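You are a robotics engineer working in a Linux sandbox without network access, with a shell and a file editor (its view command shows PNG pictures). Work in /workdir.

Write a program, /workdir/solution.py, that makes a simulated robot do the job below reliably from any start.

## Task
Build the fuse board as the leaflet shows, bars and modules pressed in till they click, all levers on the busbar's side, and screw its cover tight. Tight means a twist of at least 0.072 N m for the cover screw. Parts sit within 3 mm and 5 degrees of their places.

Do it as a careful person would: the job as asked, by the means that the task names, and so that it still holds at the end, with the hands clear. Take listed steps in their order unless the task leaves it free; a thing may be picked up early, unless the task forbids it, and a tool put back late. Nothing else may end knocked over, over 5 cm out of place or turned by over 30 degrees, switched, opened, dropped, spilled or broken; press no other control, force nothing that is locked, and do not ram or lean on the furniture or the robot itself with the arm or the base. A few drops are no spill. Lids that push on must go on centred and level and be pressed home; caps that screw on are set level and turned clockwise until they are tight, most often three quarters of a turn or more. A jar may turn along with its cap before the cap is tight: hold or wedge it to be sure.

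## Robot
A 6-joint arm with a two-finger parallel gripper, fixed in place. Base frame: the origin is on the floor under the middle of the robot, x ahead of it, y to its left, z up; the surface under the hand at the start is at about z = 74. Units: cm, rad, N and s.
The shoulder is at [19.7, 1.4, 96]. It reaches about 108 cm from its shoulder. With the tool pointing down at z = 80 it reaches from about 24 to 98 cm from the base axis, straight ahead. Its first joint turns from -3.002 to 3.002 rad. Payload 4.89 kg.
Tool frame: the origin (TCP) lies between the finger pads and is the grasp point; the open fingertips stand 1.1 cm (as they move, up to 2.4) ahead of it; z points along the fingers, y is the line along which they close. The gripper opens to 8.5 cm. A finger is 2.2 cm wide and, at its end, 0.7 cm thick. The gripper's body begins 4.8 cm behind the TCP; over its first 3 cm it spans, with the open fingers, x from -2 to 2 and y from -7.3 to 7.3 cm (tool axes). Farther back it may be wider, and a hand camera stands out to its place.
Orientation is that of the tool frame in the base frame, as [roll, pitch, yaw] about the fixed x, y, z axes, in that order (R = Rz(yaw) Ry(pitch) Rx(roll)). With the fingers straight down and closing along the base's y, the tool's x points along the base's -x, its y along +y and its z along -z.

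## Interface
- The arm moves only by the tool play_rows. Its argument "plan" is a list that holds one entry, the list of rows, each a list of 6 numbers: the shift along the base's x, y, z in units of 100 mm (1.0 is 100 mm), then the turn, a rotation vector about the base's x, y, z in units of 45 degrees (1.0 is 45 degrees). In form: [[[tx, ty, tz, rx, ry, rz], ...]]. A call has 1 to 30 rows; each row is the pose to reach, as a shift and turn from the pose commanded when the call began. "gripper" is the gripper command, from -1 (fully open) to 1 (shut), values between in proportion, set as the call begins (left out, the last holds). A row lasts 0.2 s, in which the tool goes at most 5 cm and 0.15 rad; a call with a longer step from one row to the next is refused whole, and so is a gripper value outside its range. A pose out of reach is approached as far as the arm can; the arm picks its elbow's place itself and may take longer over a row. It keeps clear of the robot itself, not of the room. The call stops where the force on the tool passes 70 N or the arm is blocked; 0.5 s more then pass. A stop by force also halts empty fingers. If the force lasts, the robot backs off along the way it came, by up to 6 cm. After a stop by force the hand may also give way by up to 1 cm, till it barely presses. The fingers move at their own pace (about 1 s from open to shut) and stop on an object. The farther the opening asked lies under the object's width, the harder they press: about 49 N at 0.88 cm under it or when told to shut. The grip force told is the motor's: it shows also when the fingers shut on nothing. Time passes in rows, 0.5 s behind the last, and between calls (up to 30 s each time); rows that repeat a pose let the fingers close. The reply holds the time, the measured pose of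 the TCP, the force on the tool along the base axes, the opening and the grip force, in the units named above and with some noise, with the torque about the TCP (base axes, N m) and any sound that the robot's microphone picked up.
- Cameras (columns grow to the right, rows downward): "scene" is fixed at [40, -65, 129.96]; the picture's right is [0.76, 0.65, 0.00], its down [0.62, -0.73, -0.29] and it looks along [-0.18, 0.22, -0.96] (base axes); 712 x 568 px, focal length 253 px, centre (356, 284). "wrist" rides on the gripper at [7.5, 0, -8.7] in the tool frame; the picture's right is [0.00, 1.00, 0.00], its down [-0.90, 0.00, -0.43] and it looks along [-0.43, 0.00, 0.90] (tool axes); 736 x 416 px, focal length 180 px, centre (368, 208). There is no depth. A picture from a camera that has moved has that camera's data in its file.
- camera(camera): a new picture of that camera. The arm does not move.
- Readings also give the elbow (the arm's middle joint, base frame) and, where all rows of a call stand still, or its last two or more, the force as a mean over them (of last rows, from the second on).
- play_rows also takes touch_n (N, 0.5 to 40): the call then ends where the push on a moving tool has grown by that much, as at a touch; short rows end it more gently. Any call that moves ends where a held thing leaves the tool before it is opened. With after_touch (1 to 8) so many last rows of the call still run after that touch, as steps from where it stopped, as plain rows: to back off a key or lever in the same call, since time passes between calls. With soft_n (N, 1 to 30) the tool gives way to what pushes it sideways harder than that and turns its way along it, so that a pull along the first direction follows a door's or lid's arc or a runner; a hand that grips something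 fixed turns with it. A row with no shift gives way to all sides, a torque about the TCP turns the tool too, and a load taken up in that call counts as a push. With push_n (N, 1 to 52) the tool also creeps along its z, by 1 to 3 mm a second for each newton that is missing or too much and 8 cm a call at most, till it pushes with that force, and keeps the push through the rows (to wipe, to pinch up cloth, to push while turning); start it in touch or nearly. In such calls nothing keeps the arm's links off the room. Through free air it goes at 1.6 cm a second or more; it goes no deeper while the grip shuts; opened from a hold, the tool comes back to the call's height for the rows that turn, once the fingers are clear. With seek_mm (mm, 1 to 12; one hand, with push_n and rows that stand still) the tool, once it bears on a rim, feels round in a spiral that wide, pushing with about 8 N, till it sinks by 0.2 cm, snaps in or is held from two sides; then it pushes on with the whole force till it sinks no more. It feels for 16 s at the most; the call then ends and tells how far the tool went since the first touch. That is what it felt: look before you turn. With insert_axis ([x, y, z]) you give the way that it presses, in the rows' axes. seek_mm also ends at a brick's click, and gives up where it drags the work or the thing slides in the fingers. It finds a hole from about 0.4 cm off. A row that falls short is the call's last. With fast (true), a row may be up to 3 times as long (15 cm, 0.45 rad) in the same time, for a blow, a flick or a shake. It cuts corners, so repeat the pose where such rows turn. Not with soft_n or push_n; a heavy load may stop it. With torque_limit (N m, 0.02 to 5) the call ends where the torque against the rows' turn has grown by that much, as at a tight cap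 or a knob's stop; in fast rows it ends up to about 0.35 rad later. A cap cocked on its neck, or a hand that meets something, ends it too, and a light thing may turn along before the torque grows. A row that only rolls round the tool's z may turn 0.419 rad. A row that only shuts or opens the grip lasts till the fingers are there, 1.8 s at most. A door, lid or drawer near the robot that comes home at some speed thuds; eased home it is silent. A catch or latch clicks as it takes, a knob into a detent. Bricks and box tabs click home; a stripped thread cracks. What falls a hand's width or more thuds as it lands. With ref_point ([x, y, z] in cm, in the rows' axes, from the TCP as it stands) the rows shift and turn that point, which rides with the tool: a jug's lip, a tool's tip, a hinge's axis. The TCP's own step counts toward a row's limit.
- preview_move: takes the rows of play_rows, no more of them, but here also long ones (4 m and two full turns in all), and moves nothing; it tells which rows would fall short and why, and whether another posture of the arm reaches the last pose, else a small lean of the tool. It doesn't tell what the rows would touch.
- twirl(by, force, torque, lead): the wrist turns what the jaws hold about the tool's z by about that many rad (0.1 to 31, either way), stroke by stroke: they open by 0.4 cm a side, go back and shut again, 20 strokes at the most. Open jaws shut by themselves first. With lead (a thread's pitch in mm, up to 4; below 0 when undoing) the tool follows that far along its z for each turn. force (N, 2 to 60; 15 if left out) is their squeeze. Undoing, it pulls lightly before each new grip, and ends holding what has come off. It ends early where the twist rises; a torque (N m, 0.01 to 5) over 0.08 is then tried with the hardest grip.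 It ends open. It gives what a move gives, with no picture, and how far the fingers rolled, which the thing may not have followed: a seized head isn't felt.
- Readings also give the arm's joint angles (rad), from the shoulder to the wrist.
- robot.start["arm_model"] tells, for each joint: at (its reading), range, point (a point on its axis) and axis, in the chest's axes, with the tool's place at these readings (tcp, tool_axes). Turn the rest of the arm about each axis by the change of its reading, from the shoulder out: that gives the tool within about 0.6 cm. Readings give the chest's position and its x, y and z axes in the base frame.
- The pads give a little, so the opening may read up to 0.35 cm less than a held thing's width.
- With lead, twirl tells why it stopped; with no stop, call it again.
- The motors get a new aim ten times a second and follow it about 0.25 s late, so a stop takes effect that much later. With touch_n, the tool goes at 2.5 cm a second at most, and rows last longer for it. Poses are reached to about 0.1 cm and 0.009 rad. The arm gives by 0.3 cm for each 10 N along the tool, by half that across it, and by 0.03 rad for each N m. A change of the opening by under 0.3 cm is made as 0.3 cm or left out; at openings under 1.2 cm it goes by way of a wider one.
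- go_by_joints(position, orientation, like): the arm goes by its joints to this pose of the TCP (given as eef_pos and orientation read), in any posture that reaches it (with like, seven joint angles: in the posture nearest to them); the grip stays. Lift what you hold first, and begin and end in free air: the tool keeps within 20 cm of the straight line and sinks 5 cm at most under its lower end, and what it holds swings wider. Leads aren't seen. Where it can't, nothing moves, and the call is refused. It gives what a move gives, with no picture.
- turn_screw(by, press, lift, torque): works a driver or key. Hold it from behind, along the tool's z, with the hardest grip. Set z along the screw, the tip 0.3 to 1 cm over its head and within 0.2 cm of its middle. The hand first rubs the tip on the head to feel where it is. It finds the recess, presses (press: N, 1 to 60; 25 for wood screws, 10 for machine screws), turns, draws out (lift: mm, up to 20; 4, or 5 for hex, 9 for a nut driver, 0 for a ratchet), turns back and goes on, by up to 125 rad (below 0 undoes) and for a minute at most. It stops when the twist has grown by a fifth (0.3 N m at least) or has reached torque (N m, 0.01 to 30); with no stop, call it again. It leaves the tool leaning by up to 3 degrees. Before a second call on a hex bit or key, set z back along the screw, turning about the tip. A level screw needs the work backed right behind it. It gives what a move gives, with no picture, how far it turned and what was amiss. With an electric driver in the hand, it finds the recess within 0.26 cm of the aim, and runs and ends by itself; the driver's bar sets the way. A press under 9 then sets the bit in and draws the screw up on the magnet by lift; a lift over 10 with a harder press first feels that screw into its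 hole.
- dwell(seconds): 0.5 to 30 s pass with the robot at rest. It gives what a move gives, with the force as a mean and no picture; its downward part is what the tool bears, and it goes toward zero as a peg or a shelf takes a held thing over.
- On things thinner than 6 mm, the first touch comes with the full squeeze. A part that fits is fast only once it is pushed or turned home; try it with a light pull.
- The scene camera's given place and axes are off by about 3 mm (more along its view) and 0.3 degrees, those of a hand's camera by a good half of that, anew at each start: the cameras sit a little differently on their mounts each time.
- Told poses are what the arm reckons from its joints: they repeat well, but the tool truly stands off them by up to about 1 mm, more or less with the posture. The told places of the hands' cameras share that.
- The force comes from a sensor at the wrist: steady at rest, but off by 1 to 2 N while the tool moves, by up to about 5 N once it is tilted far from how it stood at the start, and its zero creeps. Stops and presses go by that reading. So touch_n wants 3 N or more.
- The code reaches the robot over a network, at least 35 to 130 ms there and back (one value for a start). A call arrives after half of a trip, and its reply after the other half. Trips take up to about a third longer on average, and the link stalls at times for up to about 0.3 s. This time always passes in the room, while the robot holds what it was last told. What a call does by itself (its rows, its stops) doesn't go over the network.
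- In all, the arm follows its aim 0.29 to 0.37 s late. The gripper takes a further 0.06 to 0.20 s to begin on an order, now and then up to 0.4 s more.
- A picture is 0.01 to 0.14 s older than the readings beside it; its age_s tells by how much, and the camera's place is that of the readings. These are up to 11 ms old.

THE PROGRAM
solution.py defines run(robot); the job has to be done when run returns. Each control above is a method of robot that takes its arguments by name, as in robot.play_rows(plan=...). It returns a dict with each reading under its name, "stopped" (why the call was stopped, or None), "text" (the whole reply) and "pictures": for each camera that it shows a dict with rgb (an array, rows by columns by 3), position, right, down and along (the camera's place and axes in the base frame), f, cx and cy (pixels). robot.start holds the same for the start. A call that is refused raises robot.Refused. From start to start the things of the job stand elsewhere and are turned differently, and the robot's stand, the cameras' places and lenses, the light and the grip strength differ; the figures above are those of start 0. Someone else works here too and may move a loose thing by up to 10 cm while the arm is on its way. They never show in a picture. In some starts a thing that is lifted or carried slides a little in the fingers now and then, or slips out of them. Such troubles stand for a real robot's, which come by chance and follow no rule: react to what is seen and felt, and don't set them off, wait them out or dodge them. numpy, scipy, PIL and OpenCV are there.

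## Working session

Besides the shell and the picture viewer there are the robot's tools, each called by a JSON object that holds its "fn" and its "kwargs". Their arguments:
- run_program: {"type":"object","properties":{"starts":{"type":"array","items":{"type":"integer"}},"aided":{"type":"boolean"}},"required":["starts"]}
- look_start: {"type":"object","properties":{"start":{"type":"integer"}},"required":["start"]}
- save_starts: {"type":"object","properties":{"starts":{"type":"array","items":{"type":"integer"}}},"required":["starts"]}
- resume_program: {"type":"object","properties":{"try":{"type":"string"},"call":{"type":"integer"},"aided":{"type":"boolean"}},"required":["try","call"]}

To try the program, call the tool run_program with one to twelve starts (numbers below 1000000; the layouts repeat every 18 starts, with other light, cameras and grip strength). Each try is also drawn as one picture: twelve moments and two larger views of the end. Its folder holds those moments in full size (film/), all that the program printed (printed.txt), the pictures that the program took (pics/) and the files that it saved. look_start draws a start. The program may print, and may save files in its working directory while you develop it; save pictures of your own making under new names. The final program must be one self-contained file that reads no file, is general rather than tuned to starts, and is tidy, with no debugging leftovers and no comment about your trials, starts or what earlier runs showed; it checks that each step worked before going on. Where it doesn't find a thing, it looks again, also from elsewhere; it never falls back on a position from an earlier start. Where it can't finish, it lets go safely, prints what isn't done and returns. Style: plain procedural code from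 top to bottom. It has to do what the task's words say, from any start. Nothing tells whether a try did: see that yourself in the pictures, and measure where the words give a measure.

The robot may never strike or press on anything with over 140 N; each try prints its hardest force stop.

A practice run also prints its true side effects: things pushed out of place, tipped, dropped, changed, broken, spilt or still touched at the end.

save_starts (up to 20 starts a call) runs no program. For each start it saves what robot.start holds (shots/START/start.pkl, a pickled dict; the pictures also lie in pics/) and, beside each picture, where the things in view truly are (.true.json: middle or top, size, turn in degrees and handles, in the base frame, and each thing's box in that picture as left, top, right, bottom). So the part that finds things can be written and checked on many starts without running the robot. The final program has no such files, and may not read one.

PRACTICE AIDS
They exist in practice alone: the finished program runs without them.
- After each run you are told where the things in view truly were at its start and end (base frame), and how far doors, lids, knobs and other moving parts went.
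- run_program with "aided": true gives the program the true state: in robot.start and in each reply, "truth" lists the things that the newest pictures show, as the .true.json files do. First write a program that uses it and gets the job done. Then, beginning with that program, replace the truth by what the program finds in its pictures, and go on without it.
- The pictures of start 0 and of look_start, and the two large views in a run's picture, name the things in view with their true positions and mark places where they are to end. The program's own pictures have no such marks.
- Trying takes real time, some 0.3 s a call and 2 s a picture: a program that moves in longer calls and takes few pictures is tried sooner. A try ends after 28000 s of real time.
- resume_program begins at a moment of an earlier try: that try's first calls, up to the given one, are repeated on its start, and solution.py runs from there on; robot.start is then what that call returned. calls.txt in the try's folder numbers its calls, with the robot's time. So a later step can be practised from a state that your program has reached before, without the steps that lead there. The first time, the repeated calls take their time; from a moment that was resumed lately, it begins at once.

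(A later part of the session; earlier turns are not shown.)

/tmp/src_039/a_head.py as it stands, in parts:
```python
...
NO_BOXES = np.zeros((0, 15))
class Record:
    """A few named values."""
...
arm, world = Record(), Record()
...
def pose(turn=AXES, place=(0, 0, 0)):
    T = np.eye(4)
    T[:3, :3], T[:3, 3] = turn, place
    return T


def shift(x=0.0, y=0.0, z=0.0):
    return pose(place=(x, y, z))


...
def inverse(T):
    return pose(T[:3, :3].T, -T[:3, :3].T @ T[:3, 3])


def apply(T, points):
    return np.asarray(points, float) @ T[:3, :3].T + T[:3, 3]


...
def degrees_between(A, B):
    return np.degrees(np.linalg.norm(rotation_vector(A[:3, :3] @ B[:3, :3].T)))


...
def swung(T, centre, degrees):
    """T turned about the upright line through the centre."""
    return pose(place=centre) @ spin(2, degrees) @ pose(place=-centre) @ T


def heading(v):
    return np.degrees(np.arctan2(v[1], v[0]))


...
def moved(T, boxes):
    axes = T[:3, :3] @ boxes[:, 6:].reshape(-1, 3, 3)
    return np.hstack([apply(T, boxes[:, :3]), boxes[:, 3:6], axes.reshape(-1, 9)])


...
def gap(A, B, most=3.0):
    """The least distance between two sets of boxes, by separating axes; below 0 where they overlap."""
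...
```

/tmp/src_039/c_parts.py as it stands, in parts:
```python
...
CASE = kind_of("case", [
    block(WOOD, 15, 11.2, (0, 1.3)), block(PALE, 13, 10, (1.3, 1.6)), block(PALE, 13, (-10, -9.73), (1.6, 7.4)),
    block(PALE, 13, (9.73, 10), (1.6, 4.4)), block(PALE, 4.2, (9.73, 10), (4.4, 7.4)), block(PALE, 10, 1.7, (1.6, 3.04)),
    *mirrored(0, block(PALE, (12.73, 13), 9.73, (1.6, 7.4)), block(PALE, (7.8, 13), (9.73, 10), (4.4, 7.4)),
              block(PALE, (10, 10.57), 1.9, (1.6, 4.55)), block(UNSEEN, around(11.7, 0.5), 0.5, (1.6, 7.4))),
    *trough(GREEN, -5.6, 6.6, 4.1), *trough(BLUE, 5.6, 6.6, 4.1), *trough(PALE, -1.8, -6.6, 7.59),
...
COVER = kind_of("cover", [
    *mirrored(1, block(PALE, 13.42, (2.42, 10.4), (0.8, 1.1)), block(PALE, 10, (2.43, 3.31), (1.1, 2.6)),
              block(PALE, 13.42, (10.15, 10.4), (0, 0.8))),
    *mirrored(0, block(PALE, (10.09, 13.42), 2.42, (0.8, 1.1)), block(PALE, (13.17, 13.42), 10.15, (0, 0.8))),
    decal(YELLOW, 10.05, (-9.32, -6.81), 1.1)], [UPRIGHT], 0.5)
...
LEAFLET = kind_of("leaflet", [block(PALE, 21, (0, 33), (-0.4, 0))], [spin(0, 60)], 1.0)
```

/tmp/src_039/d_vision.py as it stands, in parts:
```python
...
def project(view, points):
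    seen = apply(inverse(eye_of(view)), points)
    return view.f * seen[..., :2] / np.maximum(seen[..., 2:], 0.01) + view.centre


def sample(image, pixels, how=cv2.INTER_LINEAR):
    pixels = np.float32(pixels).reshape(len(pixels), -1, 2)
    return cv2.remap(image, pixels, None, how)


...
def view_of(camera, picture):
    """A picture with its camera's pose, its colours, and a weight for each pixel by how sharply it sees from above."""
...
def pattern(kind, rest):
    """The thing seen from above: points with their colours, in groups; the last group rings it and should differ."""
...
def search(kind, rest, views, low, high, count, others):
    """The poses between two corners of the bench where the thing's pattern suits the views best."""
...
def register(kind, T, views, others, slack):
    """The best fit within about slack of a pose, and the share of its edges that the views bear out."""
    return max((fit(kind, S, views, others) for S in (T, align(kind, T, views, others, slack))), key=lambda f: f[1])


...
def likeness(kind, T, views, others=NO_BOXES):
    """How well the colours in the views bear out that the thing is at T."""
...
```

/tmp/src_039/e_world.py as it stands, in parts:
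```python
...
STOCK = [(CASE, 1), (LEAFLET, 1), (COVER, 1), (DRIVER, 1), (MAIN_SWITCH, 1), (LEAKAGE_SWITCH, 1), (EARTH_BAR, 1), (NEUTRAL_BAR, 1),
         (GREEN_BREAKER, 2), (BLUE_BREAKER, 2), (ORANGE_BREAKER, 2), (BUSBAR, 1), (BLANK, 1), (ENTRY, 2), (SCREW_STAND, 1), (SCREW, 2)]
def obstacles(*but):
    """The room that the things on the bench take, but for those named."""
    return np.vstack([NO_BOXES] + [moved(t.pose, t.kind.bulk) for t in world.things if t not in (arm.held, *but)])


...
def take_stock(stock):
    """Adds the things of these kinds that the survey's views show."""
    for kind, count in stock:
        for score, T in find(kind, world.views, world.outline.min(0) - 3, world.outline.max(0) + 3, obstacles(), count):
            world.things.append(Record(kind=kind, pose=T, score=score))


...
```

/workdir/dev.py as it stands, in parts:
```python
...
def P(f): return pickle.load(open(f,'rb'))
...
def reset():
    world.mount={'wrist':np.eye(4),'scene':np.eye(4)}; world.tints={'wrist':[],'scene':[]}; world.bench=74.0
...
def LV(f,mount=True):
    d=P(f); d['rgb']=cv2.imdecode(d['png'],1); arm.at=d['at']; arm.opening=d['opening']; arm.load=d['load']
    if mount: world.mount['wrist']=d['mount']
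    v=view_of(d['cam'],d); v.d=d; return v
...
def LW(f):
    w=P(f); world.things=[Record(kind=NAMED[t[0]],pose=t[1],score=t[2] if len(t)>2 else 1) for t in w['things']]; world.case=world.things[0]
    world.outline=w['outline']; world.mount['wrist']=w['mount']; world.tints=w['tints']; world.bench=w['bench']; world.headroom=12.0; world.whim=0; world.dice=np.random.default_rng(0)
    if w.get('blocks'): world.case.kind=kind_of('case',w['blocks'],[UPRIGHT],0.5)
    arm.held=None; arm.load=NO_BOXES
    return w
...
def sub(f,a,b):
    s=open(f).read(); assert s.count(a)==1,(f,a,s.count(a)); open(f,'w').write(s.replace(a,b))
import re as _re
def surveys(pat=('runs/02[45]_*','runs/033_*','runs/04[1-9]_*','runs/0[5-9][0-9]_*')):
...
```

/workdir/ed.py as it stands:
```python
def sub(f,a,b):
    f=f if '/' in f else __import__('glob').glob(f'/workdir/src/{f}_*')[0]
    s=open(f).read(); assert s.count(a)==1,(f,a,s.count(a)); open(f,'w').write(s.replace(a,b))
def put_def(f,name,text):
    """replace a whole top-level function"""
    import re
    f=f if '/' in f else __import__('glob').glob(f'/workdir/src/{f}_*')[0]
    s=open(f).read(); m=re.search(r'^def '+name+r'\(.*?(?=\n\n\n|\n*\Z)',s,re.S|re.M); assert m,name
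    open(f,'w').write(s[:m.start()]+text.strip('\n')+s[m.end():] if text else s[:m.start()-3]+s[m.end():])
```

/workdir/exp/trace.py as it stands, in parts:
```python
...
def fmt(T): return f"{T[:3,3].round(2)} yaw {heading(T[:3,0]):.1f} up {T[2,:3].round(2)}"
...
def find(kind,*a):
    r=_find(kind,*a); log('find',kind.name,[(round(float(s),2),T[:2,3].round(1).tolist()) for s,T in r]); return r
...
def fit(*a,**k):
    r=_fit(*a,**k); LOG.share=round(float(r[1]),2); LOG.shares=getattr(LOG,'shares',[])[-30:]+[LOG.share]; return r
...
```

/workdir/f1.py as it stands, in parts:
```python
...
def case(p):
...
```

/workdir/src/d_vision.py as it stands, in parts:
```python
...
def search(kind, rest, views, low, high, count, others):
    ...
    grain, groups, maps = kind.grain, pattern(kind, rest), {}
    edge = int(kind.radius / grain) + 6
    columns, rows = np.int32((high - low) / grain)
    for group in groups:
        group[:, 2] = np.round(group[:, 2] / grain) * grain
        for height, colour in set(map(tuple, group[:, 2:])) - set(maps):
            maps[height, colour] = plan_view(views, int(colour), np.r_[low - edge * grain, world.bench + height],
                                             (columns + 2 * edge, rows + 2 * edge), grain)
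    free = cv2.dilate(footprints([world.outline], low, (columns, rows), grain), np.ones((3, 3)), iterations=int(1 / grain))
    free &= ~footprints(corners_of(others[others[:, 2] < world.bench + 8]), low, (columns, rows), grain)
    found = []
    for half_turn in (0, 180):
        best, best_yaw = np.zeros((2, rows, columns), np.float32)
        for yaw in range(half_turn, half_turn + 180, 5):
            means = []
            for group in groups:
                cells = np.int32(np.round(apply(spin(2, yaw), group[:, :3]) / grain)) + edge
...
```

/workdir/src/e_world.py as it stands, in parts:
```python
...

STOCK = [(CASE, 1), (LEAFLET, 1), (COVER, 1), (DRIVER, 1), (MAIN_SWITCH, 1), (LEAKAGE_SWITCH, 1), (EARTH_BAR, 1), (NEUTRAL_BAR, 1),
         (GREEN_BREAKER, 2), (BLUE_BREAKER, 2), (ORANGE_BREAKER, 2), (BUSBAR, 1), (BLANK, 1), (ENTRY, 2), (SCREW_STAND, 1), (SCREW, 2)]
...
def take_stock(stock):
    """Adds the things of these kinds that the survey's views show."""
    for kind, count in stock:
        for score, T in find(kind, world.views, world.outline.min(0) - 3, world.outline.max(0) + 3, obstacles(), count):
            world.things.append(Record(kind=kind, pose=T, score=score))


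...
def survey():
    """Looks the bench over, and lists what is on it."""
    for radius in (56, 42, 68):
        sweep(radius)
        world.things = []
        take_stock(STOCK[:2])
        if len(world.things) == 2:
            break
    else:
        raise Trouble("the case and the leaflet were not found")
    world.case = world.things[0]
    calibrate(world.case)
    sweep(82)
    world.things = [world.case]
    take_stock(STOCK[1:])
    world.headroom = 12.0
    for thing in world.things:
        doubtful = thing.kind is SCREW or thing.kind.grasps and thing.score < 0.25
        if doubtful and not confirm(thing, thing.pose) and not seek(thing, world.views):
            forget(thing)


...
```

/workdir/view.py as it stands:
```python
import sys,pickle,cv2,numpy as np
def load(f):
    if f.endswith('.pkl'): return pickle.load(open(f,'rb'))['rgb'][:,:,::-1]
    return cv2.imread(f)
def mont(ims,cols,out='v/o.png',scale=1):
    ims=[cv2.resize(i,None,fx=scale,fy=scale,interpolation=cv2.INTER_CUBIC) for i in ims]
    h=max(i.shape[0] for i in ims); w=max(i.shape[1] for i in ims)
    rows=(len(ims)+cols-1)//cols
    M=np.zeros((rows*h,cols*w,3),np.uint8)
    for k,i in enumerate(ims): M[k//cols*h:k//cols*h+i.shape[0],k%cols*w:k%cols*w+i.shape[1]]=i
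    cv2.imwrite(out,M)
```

```bash
cd /workdir && python3 - <<'E'
import re
s=open('dev.py').read()
s=s[:s.index('import re as _re')]
s+='''import re as _re, json
def start_view(dr,cam):
    d=json.load(open(f'{dr}/pics/000_{cam}.json')); d['rgb']=cv2.imread(f'{dr}/pics/000_{cam}.png')[:,:,::-1].copy()
    s=P(f"/workdir/shots/{int(dr.split('start')[1])%18}/start.pkl"); arm.load=NO_BOXES
    arm.at=pose(Rotation.from_euler('xyz',s['orientation']).as_matrix(),s['eef_pos']); arm.opening=8.5
    return view_of(cam,d)
def true_parts(dr):
    n=int(dr.split('start')[1])%18; txt=open('/workdir/starts.txt').read().split('=== start ')[n+1]
    return [(m[0],np.array(eval(m[1])),float(m[2]),float(m[3])) for m in _re.findall(r'\\n   ([a-z ]+) (\\[.*?\\]) \\[.*?\\] (\\S+) (\\S+)',txt)]
def surveys(pat=('runs/02[45]_*','runs/033_*','runs/04[1-9]_*','runs/0[5-9][0-9]_*')):
    """loads each run's survey views into world.views; yields dir and the saved world"""
    for dr in sorted(sum((glob.glob('/workdir/'+p) for p in pat),[])):
        st=sorted(glob.glob(dr+'/state_00*'))
        if not st or not glob.glob(dr+'/view_010*'): continue
        reset(); w=LW(st[0]); s=P(f"/workdir/shots/{int(dr.split('start')[1])%18}/start.pkl")
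        arm.base=np.array(s['chest position'])+6*np.array(s['chest axes'][0])
        world.views=[start_view(dr,c) for c in ('scene','wrist')]
        for f in sorted(glob.glob(dr+'/view_*'))[:26]:
            d=P(f)
            if abs(np.linalg.norm(d['at'][:3,2]-(0,0,-1)))<0.65 and d['position'][2]-74>32.5 and not d.get('held'): world.views.append(LV(f,False))
        yield dr,w
'''
open('dev.py','w').write(s)
E
cat > t28.py <<'E'
from dev import *
for dr,w in surveys(('runs/041_start78','runs/041_start75')):
    n=int(dr.split('start')[1])%18
    T=[t for t in P(glob.glob(f'runs/02[45]_start{36+n}')[0]+'/world.pkl')['things'] if t[0]=='leaflet'][0][1]
    world.things=[world.case]; oth=obstacles()
    print(dr,len(world.views),fmt(T) if 0 else T[:2,3],'gap',gap(moved(T,LEAFLET.bulk),oth),likeness(LEAFLET,T,world.views,oth),[len(g) for g in pattern(LEAFLET,LEAFLET.rests[0])])
    for S in search(LEAFLET,LEAFLET.rests[0],world.views,world.outline.min(0)-3,world.outline.max(0)+3,7,oth):
        sh=sorted(world.views, key=lambda v: -sample(v.weight, project(v, apply(S, [LEAFLET.middle])))[0, 0])[:4]
        R,share=register(LEAFLET,S,sh,oth,2.5)
        print('  ',S[:2,3].round(1),round(heading(S[:3,0])),R[:2,3].round(1),round(share,2),round(likeness(LEAFLET,R,world.views,oth),2),round(gap(moved(R,LEAFLET.bulk),oth),1))
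E
python3 t28.py
```

```text
/workdir/runs/041_start75 13 [ 87.48032078 -62.83249654] gap 3.0 0.9191262711325957 [40, 40]
   [ 77.7 -64.5] -100 [ 77.2 -64.3] 0.17 0.33 -3.2
   [ 78.6 -67.6] -140 [ 77.9 -67.4] 0.31 0.45 3.0
   [ 88.8 -43.9] 35 [ 91.2 -46. ] 0.2 0.42 -1.6
   [ 83.7 -67.6] 175 [ 87.4 -65.7] 0.16 0.42 -0.6
   [ 79.2 -65.9] 165 [ 80.3 -65.3] 0.17 0.41 -1.2
   [ 87.4 -67.4] 50 [ 84.7 -66.2] 0.28 0.1 3.0
   [ 49.  -47.1] -135 [ 47.1 -45.6] 0.26 0.3 -0.1
/workdir/runs/041_start78 17 [ 67.97671486 -60.91050491] gap 2.0179296006958345 0.8404435671736094 [40, 40]
   [ 67.6 -59.6] -140 [ 65.4 -59.2] 0.39 0.64 -1.0
   [ 95.9 -58.1] 135 [ 92.5 -58.8] 0.15 0.36 1.6
   [ 51.1 -71.9] -55 [ 50.3 -72.7] 0.22 0.31 -0.2
   [ 64.9 -65.1] 160 [ 65.1 -64.3] 0.19 0.35 -4.4
   [ 91.5 -52.7] -170 [ 90.  -50.4] 0.19 0.44 0.9
   [ 75.9 -69. ] 45 [ 73.4 -67.1] 0.26 0.26 3.0
   [ 95.6 -40.6] 65 [ 98.2 -38.9] 0.23 0.41 3.0
```

```bash
cd /workdir && cat > t28.py <<'E'
from dev import *
for dr,w in surveys(('runs/041_start78','runs/041_start75','runs/041_start82','runs/041_start76')):
    n=int(dr.split('start')[1])%18
    T=[t for t in P(glob.glob(f'runs/02[45]_start{36+n}')[0]+'/world.pkl')['things'] if t[0]=='leaflet'][0][1]
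    world.things=[world.case]; oth=obstacles()
    sh=sorted(world.views, key=lambda v: -sample(v.weight, project(v, apply(T, [LEAFLET.middle])))[0, 0])[:4]
    rng=np.random.default_rng(0); print(dr)
    for k in range(5):
        S=swung(shift(*rng.uniform(-1.3,1.3,2))@T,apply(T,LEAFLET.middle),rng.uniform(-4,4)) if k else T
        out=''
        for R,share in (register(LEAFLET,S,sh,oth,2.5),fit(LEAFLET,S,sh,oth,reaches=(12,8,5,3,1.5)),fit(LEAFLET,S,world.views,oth,reaches=(12,8,5,3,1.5)),register(LEAFLET,S,world.views,oth,2.5)):
            E=inverse(T)@R
            out+=f"| {np.linalg.norm(E[:3,3]):.1f} {degrees_between(T,R):.0f} s{share:.2f} l{likeness(LEAFLET,R,world.views,oth):.2f} "
        print(out)
E
python3 t28.py
```

```text
/workdir/runs/041_start75
| 0.3 0 s0.41 l0.86 | 0.4 1 s0.41 l0.83 | 0.5 1 s0.39 l0.85 | 0.5 0 s0.42 l0.80 
| 0.4 1 s0.41 l0.79 | 0.4 1 s0.41 l0.76 | 0.6 1 s0.40 l0.93 | 0.5 1 s0.40 l0.78 
| 0.3 1 s0.41 l0.83 | 0.4 1 s0.41 l0.79 | 0.5 1 s0.40 l0.85 | 0.6 1 s0.40 l0.94 
| 0.4 1 s0.41 l0.79 | 0.4 1 s0.41 l0.80 | 0.5 1 s0.40 l0.85 | 0.6 1 s0.42 l0.93 
| 0.4 1 s0.41 l0.83 | 0.4 1 s0.42 l0.80 | 0.6 1 s0.40 l0.94 | 0.5 1 s0.40 l0.78 
/workdir/runs/041_start76
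| 1.7 5 s0.43 l0.82 | 0.7 1 s0.33 l0.52 | 0.7 1 s0.35 l0.54 | 1.5 5 s0.51 l0.92 
| 1.5 4 s0.47 l0.86 | 0.7 5 s0.42 l0.84 | 0.6 2 s0.33 l0.62 | 1.9 5 s0.44 l0.76 
| 1.7 4 s0.45 l0.97 | 1.5 4 s0.47 l0.95 | 1.4 4 s0.47 l0.91 | 1.9 5 s0.43 l0.95 
| 1.6 4 s0.46 l0.97 | 0.7 1 s0.34 l0.53 | 0.7 1 s0.34 l0.55 | 1.5 5 s0.53 l0.87 
| 1.6 4 s0.44 l0.85 | 0.8 3 s0.39 l0.56 | 0.8 2 s0.32 l0.58 | 1.6 4 s0.52 l0.80 
/workdir/runs/041_start78
| 0.6 0 s0.45 l0.88 | 0.6 0 s0.46 l0.88 | 0.4 0 s0.36 l0.87 | 0.3 0 s0.40 l0.86 
| 0.7 1 s0.38 l0.94 | 0.6 2 s0.39 l0.79 | 0.5 1 s0.32 l0.86 | 0.4 0 s0.36 l0.82 
| 0.9 0 s0.42 l0.88 | 1.7 7 s0.25 l0.84 | 0.4 0 s0.38 l0.73 | 0.4 0 s0.36 l0.76 
| 0.6 0 s0.47 l0.77 | 0.6 0 s0.46 l0.88 | 0.4 0 s0.37 l0.87 | 0.5 0 s0.36 l0.76 
| 1.4 1 s0.37 l0.85 | 1.1 2 s0.35 l0.75 | 1.1 2 s0.31 l0.81 | 0.4 0 s0.34 l0.86 
/workdir/runs/041_start82
| 0.5 0 s0.40 l0.90 | 1.0 1 s0.32 l0.90 | 0.4 0 s0.32 l0.81 | 0.4 0 s0.38 l0.91 
| 1.7 2 s0.38 l0.52 | 1.0 1 s0.34 l0.92 | 0.6 1 s0.32 l0.91 | 0.4 0 s0.39 l0.91 
| 1.0 1 s0.34 l0.83 | 1.1 5 s0.17 l0.96 | 0.5 2 s0.24 l0.80 | 0.7 2 s0.25 l0.88 
| 0.6 0 s0.32 l0.73 | 1.0 1 s0.32 l0.91 | 0.4 0 s0.34 l0.83 | 0.3 0 s0.36 l0.71 
| 1.0 1 s0.33 l0.83 | 1.3 1 s0.30 l0.66 | 0.4 0 s0.34 l0.80 | 0.3 0 s0.32 l0.81 
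```

```bash
cd /workdir && cat > /tmp/e.py <<'E'
import sys; sys.path.insert(0,'/workdir')
from ed import *
sub('d','iterations=int(1 / grain))','iterations=int(max(1, kind.radius - 10) / grain))')
sub('e','''[0, 0])[:4]
''','''[0, 0])[:12 if kind is LEAFLET else 4]
''')
sub('e','''        for score, T in find(kind, world.views, world.outline.min(0) - 3, world.outline.max(0) + 3, obstacles(), count):''','''        margin = max(3, kind.radius - 10)
        for score, T in find(kind, world.views, world.outline.min(0) - margin, world.outline.max(0) + margin, obstacles(), count):''')
E
python3 /tmp/e.py
cat > t29.py <<'E'
from dev import *
import itertools
k=int(sys.argv[1])
for dr,w in itertools.islice(surveys(),k,None,2):
    n=int(dr.split('start')[1])%18
    world.things=[world.case]; out=f"{n:2d} {dr[14:]}"
    for kind in (LEAFLET,COVER):
        m=max(3,kind.radius-10)
        r=find(kind,world.views,world.outline.min(0)-m,world.outline.max(0)+m,obstacles(),2)
        out+=' '+kind.name[0]+' '+' '.join(f"{s:.2f}" for s,T in r)+f" {apply(r[0][1],kind.middle)[:2].round(1)} {heading(r[0][1][:3,0]):.0f}"
    tc=[p for p in true_parts(dr) if 'cover' in p[0]][0]
    print(out,'err',np.linalg.norm(tc[1][:2]-r[0][1][:2,3]).round(1),flush=True)
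E
(python3 t29.py 0 > /tmp/o0 & python3 t29.py 1 > /tmp/o1; wait); sort -n /tmp/o0 /tmp/o1
```

```text
 0 033_start54 l 0.50 0.06 [ 81.2 -70.1] -132 c 0.80 0.07 [ 85.8 -29.2] -132 err 0.1
 0 041_start72 l 0.52 0.17 [ 81.2 -70. ] -132 c 0.82 0.07 [ 85.8 -29.1] -132 err 0.2
 1 041_start73 l 0.42 0.11 [ 81.3 -57.7] -133 c 0.65 [ 87.2 -13.1] -135 err 0.1
 2 041_start74 l 0.43 0.16 [ 81.2 -55.8] -131 c 0.71 [ 96.1 -17. ] 54 err 0.0
 3 041_start75 l 0.36 0.10 [ 94.1 -67.8] -132 c 0.39 [ 98.4 -23.8] -125 err 0.3
 4 033_start58 l 0.27 0.21 [ 85.3 -62.6] -138 c 0.57 [ 91.9 -19.8] -138 err 0.2
 4 041_start76 l 0.45 0.10 [ 85.2 -62.6] -138 c 0.79 [ 91.8 -19.6] -137 err 0.0
 5 041_start77 l 0.40 0.15 [ 70.7 -73. ] -135 c 0.50 [ 84.2 -29. ] 37 err 0.1
 6 025_start42 l 0.49 0.13 [ 73.9 -66.9] -135 c 0.80 [ 88.1 -27.4] 157 err 0.1
 6 041_start78 l 0.31 0.11 [ 73.7 -67.3] -136 c 0.72 [ 88.  -27.5] 157 err 0.1
 7 033_start61 l 0.48 0.19 [ 82.3 -49.8] -130 c 0.56 [89.2 -7.8] 38 err 0.1
 7 041_start79 l 0.25 0.17 [ 82.4 -49.7] -130 c 0.32 [89.1 -8. ] 39 err 0.1
 8 041_start80 l 0.32 0.09 [ 71.7 -64.1] -137 c 0.79 [ 95.1 -20.2] 125 err 0.1
 9 025_start45 l 0.48 0.13 [ 83.5 -61.5] -134 c 0.73 [ 85.  -21.8] -129 err 0.1
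 9 041_start81 l 0.30 0.10 [ 83.3 -61.3] -135 c 0.61 [ 85.  -21.8] -129 err 0.1
10 025_start46 l 0.30 0.06 [ 79.8 -72.4] -137 c 0.71 [ 88.7 -28.6] -149 err 0.1
10 041_start82 l 0.31 0.11 [ 79.6 -72.8] -137 c 0.57 [ 88.6 -28.7] -149 err 0.1
11 033_start65 l 0.35 0.24 [ 85.8 -60.6] -135 c 0.58 [ 93.4 -17.1] -143 err 0.2
11 041_start83 l 0.36 0.16 [ 85.6 -60.5] -135 c 0.73 [ 93.2 -17.3] -143 err 0.2
12 025_start48 l 0.31 0.11 [ 83.8 -69.8] -137 c 0.61 [ 89.6 -27. ] 134 err 0.0
13 025_start49 l 0.35 0.24 [ 87.9 -33.6] -138 c 0.63 [108.6   8.9] -140 err 0.1
15 025_start51 l 0.30 0.18 [ 90.3 -50.1] -138 c 0.49 [ 84.3 -18.1] -43 err 0.2
16 025_start52 l 0.30 0.14 [ 75.1 -62.5] -130 c 0.47 [ 81.  -21.6] -129 err 0.0
17 025_start53 l 0.35 0.11 [ 64.6 -70.1] -148 c 0.65 [ 78. -25.] 43 err 0.1
```

```bash
cd /workdir && cat > /tmp/e.py <<'E'
import sys; sys.path.insert(0,'/workdir')
from ed import *
sub('e','STOCK = [(CASE, 1), (LEAFLET, 1), (COVER, 1),','STOCK = [(CASE, 1), (COVER, 1), (LEAFLET, 1),')
sub('e','''            world.things.append(Record(kind=kind, pose=T, score=score))''','''            world.things += [Record(kind=kind, pose=T, score=score)] * bool(score > 0.15 or kind.radius < 15)''')
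sub('e','''        take_stock(STOCK[:2])
        if len(world.things) == 2:''','''        take_stock(STOCK[:3])
        if {CASE, LEAFLET} <= {thing.kind for thing in world.things}:''')
E
python3 /tmp/e.py
python3 - <<'E'
import pickle,glob
d=pickle.load(open(sorted(glob.glob('/workdir/runs/041_start76/view_*'))[-1],'rb'))
print([q for q in d['truth'] if 'entry' in q['name']])
d=pickle.load(open('/workdir/runs/041_start73/view_088.pkl','rb'))
print([q for q in d['truth'] if 'green' in q['name']])
E
cat > t30.py <<'E'
from dev import *
ims=[]
for s,n in ((74,24),(74,25),(77,35),(77,36),(79,101)):
    v=LV(f'runs/041_start{s}/view_{n:03d}.pkl'); print(s,n,[(q['name'],q['centre'],q['yaw'],q.get('tilt')) for q in v.d['truth'] if 'neutral' in q['name']])
E
python3 t30.py; ./lg 041_start74 82 100 150; ./lg 041_start77 142 158 150
```

```text
[{'name': 'cable entry', 'centre': [44.9, -35.1, 87.7], 'size': [4.6, 1.4, 3.4], 'yaw': -116.0, 'tilt': 0, 'foot_top_z': [86.0, 89.3]}, {'name': 'cable entry', 'centre': [68.2, -49.3, 81.7], 'size': [4.6, 1.4, 3.4], 'yaw': 49.0, 'tilt': 34, 'foot_top_z': [79.0, 84.4]}]
[{'name': 'green lever breaker', 'centre': [40.2, -63.5, 77.9], 'size': [1.8, 8.2, 7.8], 'yaw': -121.0, 'tilt': 0, 'foot_top_z': [74.0, 81.8]}, {'name': 'green lever breaker', 'centre': [79.4, -34.0, 85.1], 'size': [1.8, 8.2, 7.8], 'yaw': 156.0, 'tilt': 12, 'foot_top_z': [80.4, 89.8]}]
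74 24 [('neutral bar', [30.1, -58.3, 74.6], -112.0, 90)]
74 25 [('neutral bar', [23.8, -54.2, 74.6], -103.0, 90)]
77 35 [('neutral bar', [24.4, -56.7, 74.6], 86.0, 90)]
77 36 [('neutral bar', [25.2, -48.5, 74.6], 86.0, 90)]
79 101 [('neutral bar', [57.1, -43.6, 78.5], 37.0, 0)]
 82 refit neutral bar True 0.8 view 24 moved [-0.03 -0.01] 0.3 err [-0.1 0. 0. ] tyaw -112.0 tilt 90
 89 pick TROUBLE the fingers missed the neutral bar
 89 install TROUBLE the fingers missed the neutral bar
 90 recover done
 92 confirm case True view 25 [ 63.86 -38.49 74. ] yaw -132.6 up [0. 0. 1.] err [-0.04 0.01 0. ] tyaw -133.0 tilt 0
 94 confirm neutral bar False view 26 [ 31.13 -58.76 74.6 ] yaw -112.3 up [0. 1. 0.] err [ 6.2 -4.1 0. ] tyaw -103.0 tilt 90
 100 confirm neutral bar True view 29 [ 24.94 -54.51 74.6 ] yaw -102.7 up [0. 1. 0.] err [-0.05 -0.04 0. ] tyaw -103.0 tilt 90
 100 plan neutral bar last False w 8.0 back [0. 0.71 0.71] open 8.5/8.5 to [89. 15. 74.] yaw 105.0 up [0. 0. 1.] q [-0. 1. 1.6 3.3 1.4 -0.2]
 142 refit neutral bar True 0.73 view 35 moved [0.11 0.02] 0.2 err [0.15 0. 0. ] tyaw 86.0 tilt 90
 150 pick TROUBLE the fingers missed the neutral bar
 150 install TROUBLE the fingers missed the neutral bar
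 151 recover done
 153 confirm case True view 36 [ 49.31 -51.15 74. ] yaw -134.5 up [0. 0. 1.] err [-0.09 0.05 0. ] tyaw -135.0 tilt 0
 155 confirm neutral bar False view 37 [ 23.33 -56.61 74.6 ] yaw 85.9 up [0. 1. 0.] err [-0.65 -8.2 0. ] tyaw 86.0 tilt 90
```

```bash
cd /workdir; wc -l src/*.py; cat src/a_head.py src/b_arm.py
```

```text
  142 src/a_head.py
  186 src/b_arm.py
  113 src/c_parts.py
  300 src/d_vision.py
  222 src/e_world.py
  145 src/f_plan.py
  148 src/g_moves.py
  127 src/h_fit.py
  148 src/i_screw.py
   44 src/z_run.py
 1575 total
"""Builds the fuse board. Lengths are in cm; poses are 4 x 4 matrices in the base frame."""
from functools import lru_cache

import cv2
import numpy as np
from scipy.ndimage import distance_transform_edt, gaussian_filter1d
from scipy.spatial.transform import Rotation

UP = np.array([0.0, 0.0, 1.0])
AXES = np.eye(3)
NO_BOXES = np.zeros((0, 15))


class Record:
    """A few named values."""

    def __init__(self, **values):
        self.__dict__.update(values)


class Trouble(Exception):
    """A step did not work out."""


arm, world = Record(), Record()


# ---------------------------------------------------------------- geometry

def pose(turn=AXES, place=(0, 0, 0)):
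    T = np.eye(4)
    T[:3, :3], T[:3, 3] = turn, place
    return T


def shift(x=0.0, y=0.0, z=0.0):
    return pose(place=(x, y, z))


def spin(axis, degrees):
    c, s = np.cos(np.radians(degrees)), np.sin(np.radians(degrees))
    i, j = (axis + 1) % 3, (axis + 2) % 3
    T = np.eye(4)
    T[i, i], T[i, j], T[j, i], T[j, j] = c, -s, s, c
    return T


def inverse(T):
    return pose(T[:3, :3].T, -T[:3, :3].T @ T[:3, 3])


def apply(T, points):
    return np.asarray(points, float) @ T[:3, :3].T + T[:3, 3]


def unit(v):
    return np.asarray(v, float) / np.linalg.norm(v)


def rotation_vector(R):
    return Rotation.from_matrix(R).as_rotvec()


def rotation_matrix(v):
    return Rotation.from_rotvec(v).as_matrix()


def degrees_between(A, B):
    return np.degrees(np.linalg.norm(rotation_vector(A[:3, :3] @ B[:3, :3].T)))


def distance(A, B):
    return np.linalg.norm(A[:3, 3] - B[:3, 3])


def raised(T, height):
    return shift(z=height) @ T


def swung(T, centre, degrees):
    """T turned about the upright line through the centre."""
    return pose(place=centre) @ spin(2, degrees) @ pose(place=-centre) @ T


def heading(v):
    return np.degrees(np.arctan2(v[1], v[0]))


def solids(bounds, T=np.eye(4)):
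    """Boxes given by their two corners, as rows of centre, half size and axes, placed at T."""
    bounds = np.asarray(bounds, float).reshape(-1, 2, 3)
    axes = np.tile(T[:3, :3].ravel(), (len(bounds), 1))
    return np.hstack([apply(T, bounds.mean(1)), abs(bounds[:, 1] - bounds[:, 0]) / 2, axes])


def moved(T, boxes):
    axes = T[:3, :3] @ boxes[:, 6:].reshape(-1, 3, 3)
    return np.hstack([apply(T, boxes[:, :3]), boxes[:, 3:6], axes.reshape(-1, 9)])


def extent(boxes):
    """Half size of each box along the base axes."""
    return (abs(boxes[:, 6:].reshape(-1, 3, 3)) * boxes[:, None, 3:6]).sum(2)


def corners_of(boxes):
    signs = np.indices((2, 2, 2)).reshape(3, -1).T * 2 - 1
    return boxes[:, None, :3] + signs * boxes[:, None, 3:6] @ boxes[:, 6:].reshape(-1, 3, 3).transpose(0, 2, 1)


def lowest(boxes):
    return (boxes[:, 2] - extent(boxes)[:, 2]).min()


def gap(A, B, most=3.0):
    """The least distance between two sets of boxes, by separating axes; below 0 where they overlap."""
    if not len(A) or not len(B):
        return most
    apart = abs(A[:, None, :3] - B[None, :, :3]) - extent(A)[:, None] - extent(B)[None]
    i, j = np.nonzero(apart.max(2) < most)
    if not len(i):
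        return most
    a, b = A[i, 6:].reshape(-1, 3, 3), B[j, 6:].reshape(-1, 3, 3)
    ea, eb = a.transpose(0, 2, 1), b.transpose(0, 2, 1)
    axes = np.concatenate([ea, eb, np.cross(ea[:, :, None], eb[:, None]).reshape(-1, 9, 3)], 1)
    length = np.linalg.norm(axes, axis=2)
    room = abs(axes @ (A[i, :3] - B[j, :3])[:, :, None]) - abs(axes @ a) @ A[i, 3:6, None] - abs(axes @ b) @ B[j, 3:6, None]
    room = np.where(length > 0.05, room[:, :, 0] / np.maximum(length, 0.05), -np.inf)
    return min(most, room.max(1).min())


def first_hit(starts, ways, boxes, skin=0.0):
    """For each ray, after how many lengths of its way it enters a box, and which box that is."""
    if not len(boxes):
        return np.full(len(ways), np.inf), np.zeros(len(ways), int)
    axes = boxes[:, 6:].reshape(-1, 3, 3).transpose(0, 2, 1)
    start = (axes @ np.atleast_2d(starts).T - axes @ boxes[:, :3, None]).astype(np.float32)
    pace = 1 / ((axes @ ways.T).astype(np.float32) + np.float32(1e-9))
    middle, spread = -start * pace, (boxes[:, 3:6, None] + skin).astype(np.float32) * abs(pace)
    enter, leave = (middle - spread).max(1), (middle + spread).min(1)
    enter[(enter >= leave) | (leave <= 0)] = np.inf
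    return enter.min(0), enter.argmin(0)

# ---------------------------------------------------------------- the arm and its hand

UPPER_ARM, FOREARM, WRIST_SIDE, WRIST_OUT, TOOL_LENGTH = 42.5, 39.2, 13.4, 10.0, 24.2
JOINT_LOW = np.array([-1.84, -1.6, 0.22, -1.1, 0.22, -2.98])
JOINT_HIGH = np.array([2.9, 1.9, 2.75, 4.7, 2.9, 2.98])
FLIP = np.diag([-1.0, 1.0, -1.0])
FULL_OPENING = 8.52
PAD = 1.1
SPRING = 0.03
CAMERA = np.array([7.5, 0.0, -8.7])


def joints_for(T):
    """The six joint angles that put the tool at T (one pose or many), the elbow up; the arm is straight where T is too far."""
    x, y, z = np.moveaxis(T[..., :3, 3] - TOOL_LENGTH * T[..., :3, 2] - arm.base, -1, 0)
    out = np.sqrt(np.maximum(x ** 2 + y ** 2 - WRIST_SIDE ** 2, 1.0))
    q1 = np.arctan2(y, x) - np.arctan2(WRIST_SIDE, out)
    R = np.moveaxis(T[..., :3, :3] @ FLIP, (-2, -1), (0, 1))
    ahead, aside = np.cos(q1) * R[0] + np.sin(q1) * R[1], np.cos(q1) * R[1] - np.sin(q1) * R[0]
    pitch, roll, q6 = np.arctan2(ahead[2], R[2, 2]), -np.arcsin(np.clip(aside[2], -1, 1)), -np.arctan2(aside[0], aside[1])
    out, high = out - WRIST_OUT * np.cos(pitch), z + WRIST_OUT * np.sin(pitch)
    q3 = np.arccos(np.clip((out ** 2 + high ** 2 - UPPER_ARM ** 2 - FOREARM ** 2) / (2 * UPPER_ARM * FOREARM), -1, 1))
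    q2 = np.arctan2(out, high) - np.arctan2(FOREARM * np.sin(q3), UPPER_ARM + FOREARM * np.cos(q3))
    return np.stack([q1, q2, q3, q2 + q3 - pitch, np.pi / 2 - roll, q6], -1)


def links_at(q):
    """Frames of the forearm's end, of the wrist's middle and of the tool at these joint angles."""
    d = np.degrees(q)
    forearm = (pose(place=arm.base) @ spin(2, d[0]) @ spin(1, d[1]) @ shift(z=UPPER_ARM)
               @ spin(1, d[2]) @ shift(z=FOREARM))
    wrist = forearm @ spin(1, -d[3]) @ shift(y=WRIST_SIDE)
    return forearm, wrist, wrist @ shift(x=WRIST_OUT) @ spin(0, 90 - d[4]) @ pose(FLIP) @ spin(2, d[5]) @ shift(z=TOOL_LENGTH)


def reachable(T):
    q = joints_for(T)
    return ((q > JOINT_LOW) & (q < JOINT_HIGH)).all(-1)


def strain(T):
    """Grows as the joints near their limits and as the tool leans."""
    q = joints_for(T)
    return np.exp(-3 * np.minimum(q - JOINT_LOW, JOINT_HIGH - q)).sum(-1) + 1 + T[..., 2, 2]


def fingertip(opening):
    """How far the fingertips stand ahead of the TCP."""
    return np.sqrt(5.715 ** 2 - ((opening - 1.1) / 2) ** 2) - 3.255


def pads(opening):
    y, z = opening / 2, fingertip(opening)
    return solids([[(-PAD, s * y, z - 3.75), (PAD, s * (y + 0.7), z)] for s in (-1, 1)])


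@lru_cache(maxsize=200)
def hand(opening):
    """The gripper's outline in the tool frame."""
    y, z = opening / 2, fingertip(opening)
    bounds = [[(-2, -4.2, -10.3), (2, 4.2, -7)], [(-2, -2.5, -7), (2, 2.5, -4.8)],
              [(-5.7, -1.8, -13.2), (-3, 1.8, -8.4)], [(3, -0.8, -13.6), (7.5, 0.8, -11)]]
    parts = [pads(opening), solids([(-1.75, -1.8, -3.4), (1.75, 1.8, -0.1)], pose(place=CAMERA) @ spin(1, -25.5))]
    parts += [solids([(-3.9, -1.6, -29), (3.9, 1.6, -10.2)], spin(2, a)) for a in (0, 45, 90, 135)]
    for s in (-1, 1):
        bounds += [[(-0.8, s * y, z - 3.9), (0.8, s * (y + 1.25), z - 0.6)]]
        knuckle, elbow = (y + 2.2, z - 5.0), (5.9 + 0.6 * min(opening / 4, 1), -7.0 - 0.31 * opening)
        for start, end, half_x, half in (((1.3, -7.8), (y + 0.75, z - 4.3), 2.0, 0.6), (knuckle, elbow, 1.3, 0.85),
                                         ((y + 0.8, z - 4.7), knuckle, 1.3, 0.7), ((3.1, -8.4), elbow, 1.0, 0.85)):
            way = np.subtract(end, start) * (s, 1)
            along = shift(0, s * start[0], start[1]) @ spin(0, heading(way))
            parts.append(solids([(-half_x, -half, -half), (half_x, np.linalg.norm(way) + half, half)], along))
    return np.vstack(parts + [solids(bounds)])


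def arm_outline(T):
    forearm, wrist, _ = links_at(joints_for(T))
    return np.vstack([solids([(-4, -5.5, -FOREARM), (4, 7, 4)], forearm), solids([(-5.5, -7, -4), (14, 4, 4)], wrist)])


def tool_down(place, camera_heading):
    """The tool pointing straight down, with its camera on the side given in degrees."""
    return pose(place=place) @ spin(2, camera_heading + 180) @ pose(FLIP)


def note(reply):
    arm.reply = reply
    arm.at = pose(Rotation.from_euler("xyz", reply["orientation"]).as_matrix(), reply["eef_pos"])
    arm.opening = reply["gripper_width"]
    arm.force = np.array(reply.get("mean force", reply["contact_force"]))
    arm.heard += " ".join(line for line in reply["text"].splitlines() if line.startswith("heard"))


def play(poses, **options):
    """Moves the tool through the poses, one to a row. Returns whether it got to the last one."""
    for first in range(0, len(poses), 30):
        part = poses[first:first + 30]
        rows = [np.r_[(T[:3, 3] - arm.aim[:3, 3]) / 10, rotation_vector(T[:3, :3] @ arm.aim[:3, :3].T) / (np.pi / 4)].tolist()
                for T in part]
        try:
            note(arm.robot.play_rows(plan=[rows], **options))
        except arm.robot.Refused as refusal:
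            raise Trouble(f"a move was refused: {refusal}")
        if arm.reply["stopped"] or "out of reach" in arm.reply["text"]:
            arm.aim = arm.at
            return False
        arm.aim = part[-1]
    return True


def line(A, B, step=4.0):
    way, turn = B[:3, 3] - A[:3, 3], rotation_vector(B[:3, :3] @ A[:3, :3].T)
    count = max(1, int(np.ceil(max(np.linalg.norm(way) / step, np.linalg.norm(turn) / 0.12))))
    return [pose(rotation_matrix(turn * k / count) @ A[:3, :3], A[:3, 3] + way * k / count) for k in range(1, count + 1)]


def glide(T, step=4.0):
    return play(line(arm.aim, T, step) + [T])


def settle(T):
    """Brings the tool to T in free air. The arm moves in steps of 1 mm and half a degree; a greater miss is taken out."""
    for _ in range(3):
        glide(T, 1.0)
        if abs(arm.at - T)[:3, 3].max() < 0.085 and np.degrees(abs(rotation_vector(arm.at[:3, :3] @ T[:3, :3].T))).max() < 0.35:
            return
        arm.aim = arm.at


def feel(T, newtons=5.0, step=0.4):
    """Moves slowly to T. Returns whether the tool touched something on its way."""
    start = arm.aim[:3, 3]
    if play(line(arm.aim, T, step), touch_n=newtons):
        return False
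    if "row's line" in arm.reply["text"]:
        way = unit(T[:3, 3] - start)
        arm.aim = pose(T[:3, :3], start + way * (way @ (arm.at[:3, 3] - start)))
    return True


def set_opening(opening, rows=1):
    play([arm.aim] * rows, gripper=float(np.clip(1 - 2 * opening / FULL_OPENING, -1, 1)))


def grasping_outline():
    """The hand with what it holds, in the tool frame."""
    return np.vstack([hand(arm.opening), arm.load])


def above(T, outline, level):
    """T raised till the outline, given in the tool frame, and the wrist are over the level."""
    return raised(T, max(0.0, level - min(lowest(moved(T, outline)), lowest(arm_outline(T)))))


def hover(T):
    """T raised till the hand and its load pass over everything."""
    return above(T, grasping_outline(), free_level())


def route(A, B):
    """Poses from A up over everything, across by the joints, and down to B."""
    outline, level = grasping_outline(), free_level()
    tall = np.vstack([NO_BOXES] + [moved(t.pose, t.kind.bulk) for t in world.things if t.kind is LEAFLET])

    def inside(T):
        for _ in range(20):
            if joints_for(T)[2] > JOINT_LOW[2] and gap(np.vstack([moved(T, outline), arm_outline(T)]), tall) >= 3:
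                break
            T = shift(*1.5 * unit((arm.base - T[:3, 3]) * (1, 1, 0))) @ T
        return T

    first, last = above(A, outline, level), above(B, outline, level)
    start, end = joints_for(first), joints_for(last)
    count = int(np.ceil(abs(end - start).max() / 0.1))
    corners = [inside(above(links_at(start + (end - start) * k / count)[2], outline, level)) for k in range(1, count)]
    poses = []
    for corner in [first, first] + corners + [last, last, B]:
        poses += line(poses[-1] if poses else A, corner)
    return poses


def travel(T):
    """Takes the tool and its load to T by way of free air."""
    if not play(route(arm.aim, T)):
        raise Trouble("the arm was stopped on its way: " + str(arm.reply["stopped"] or "out of reach"))
```

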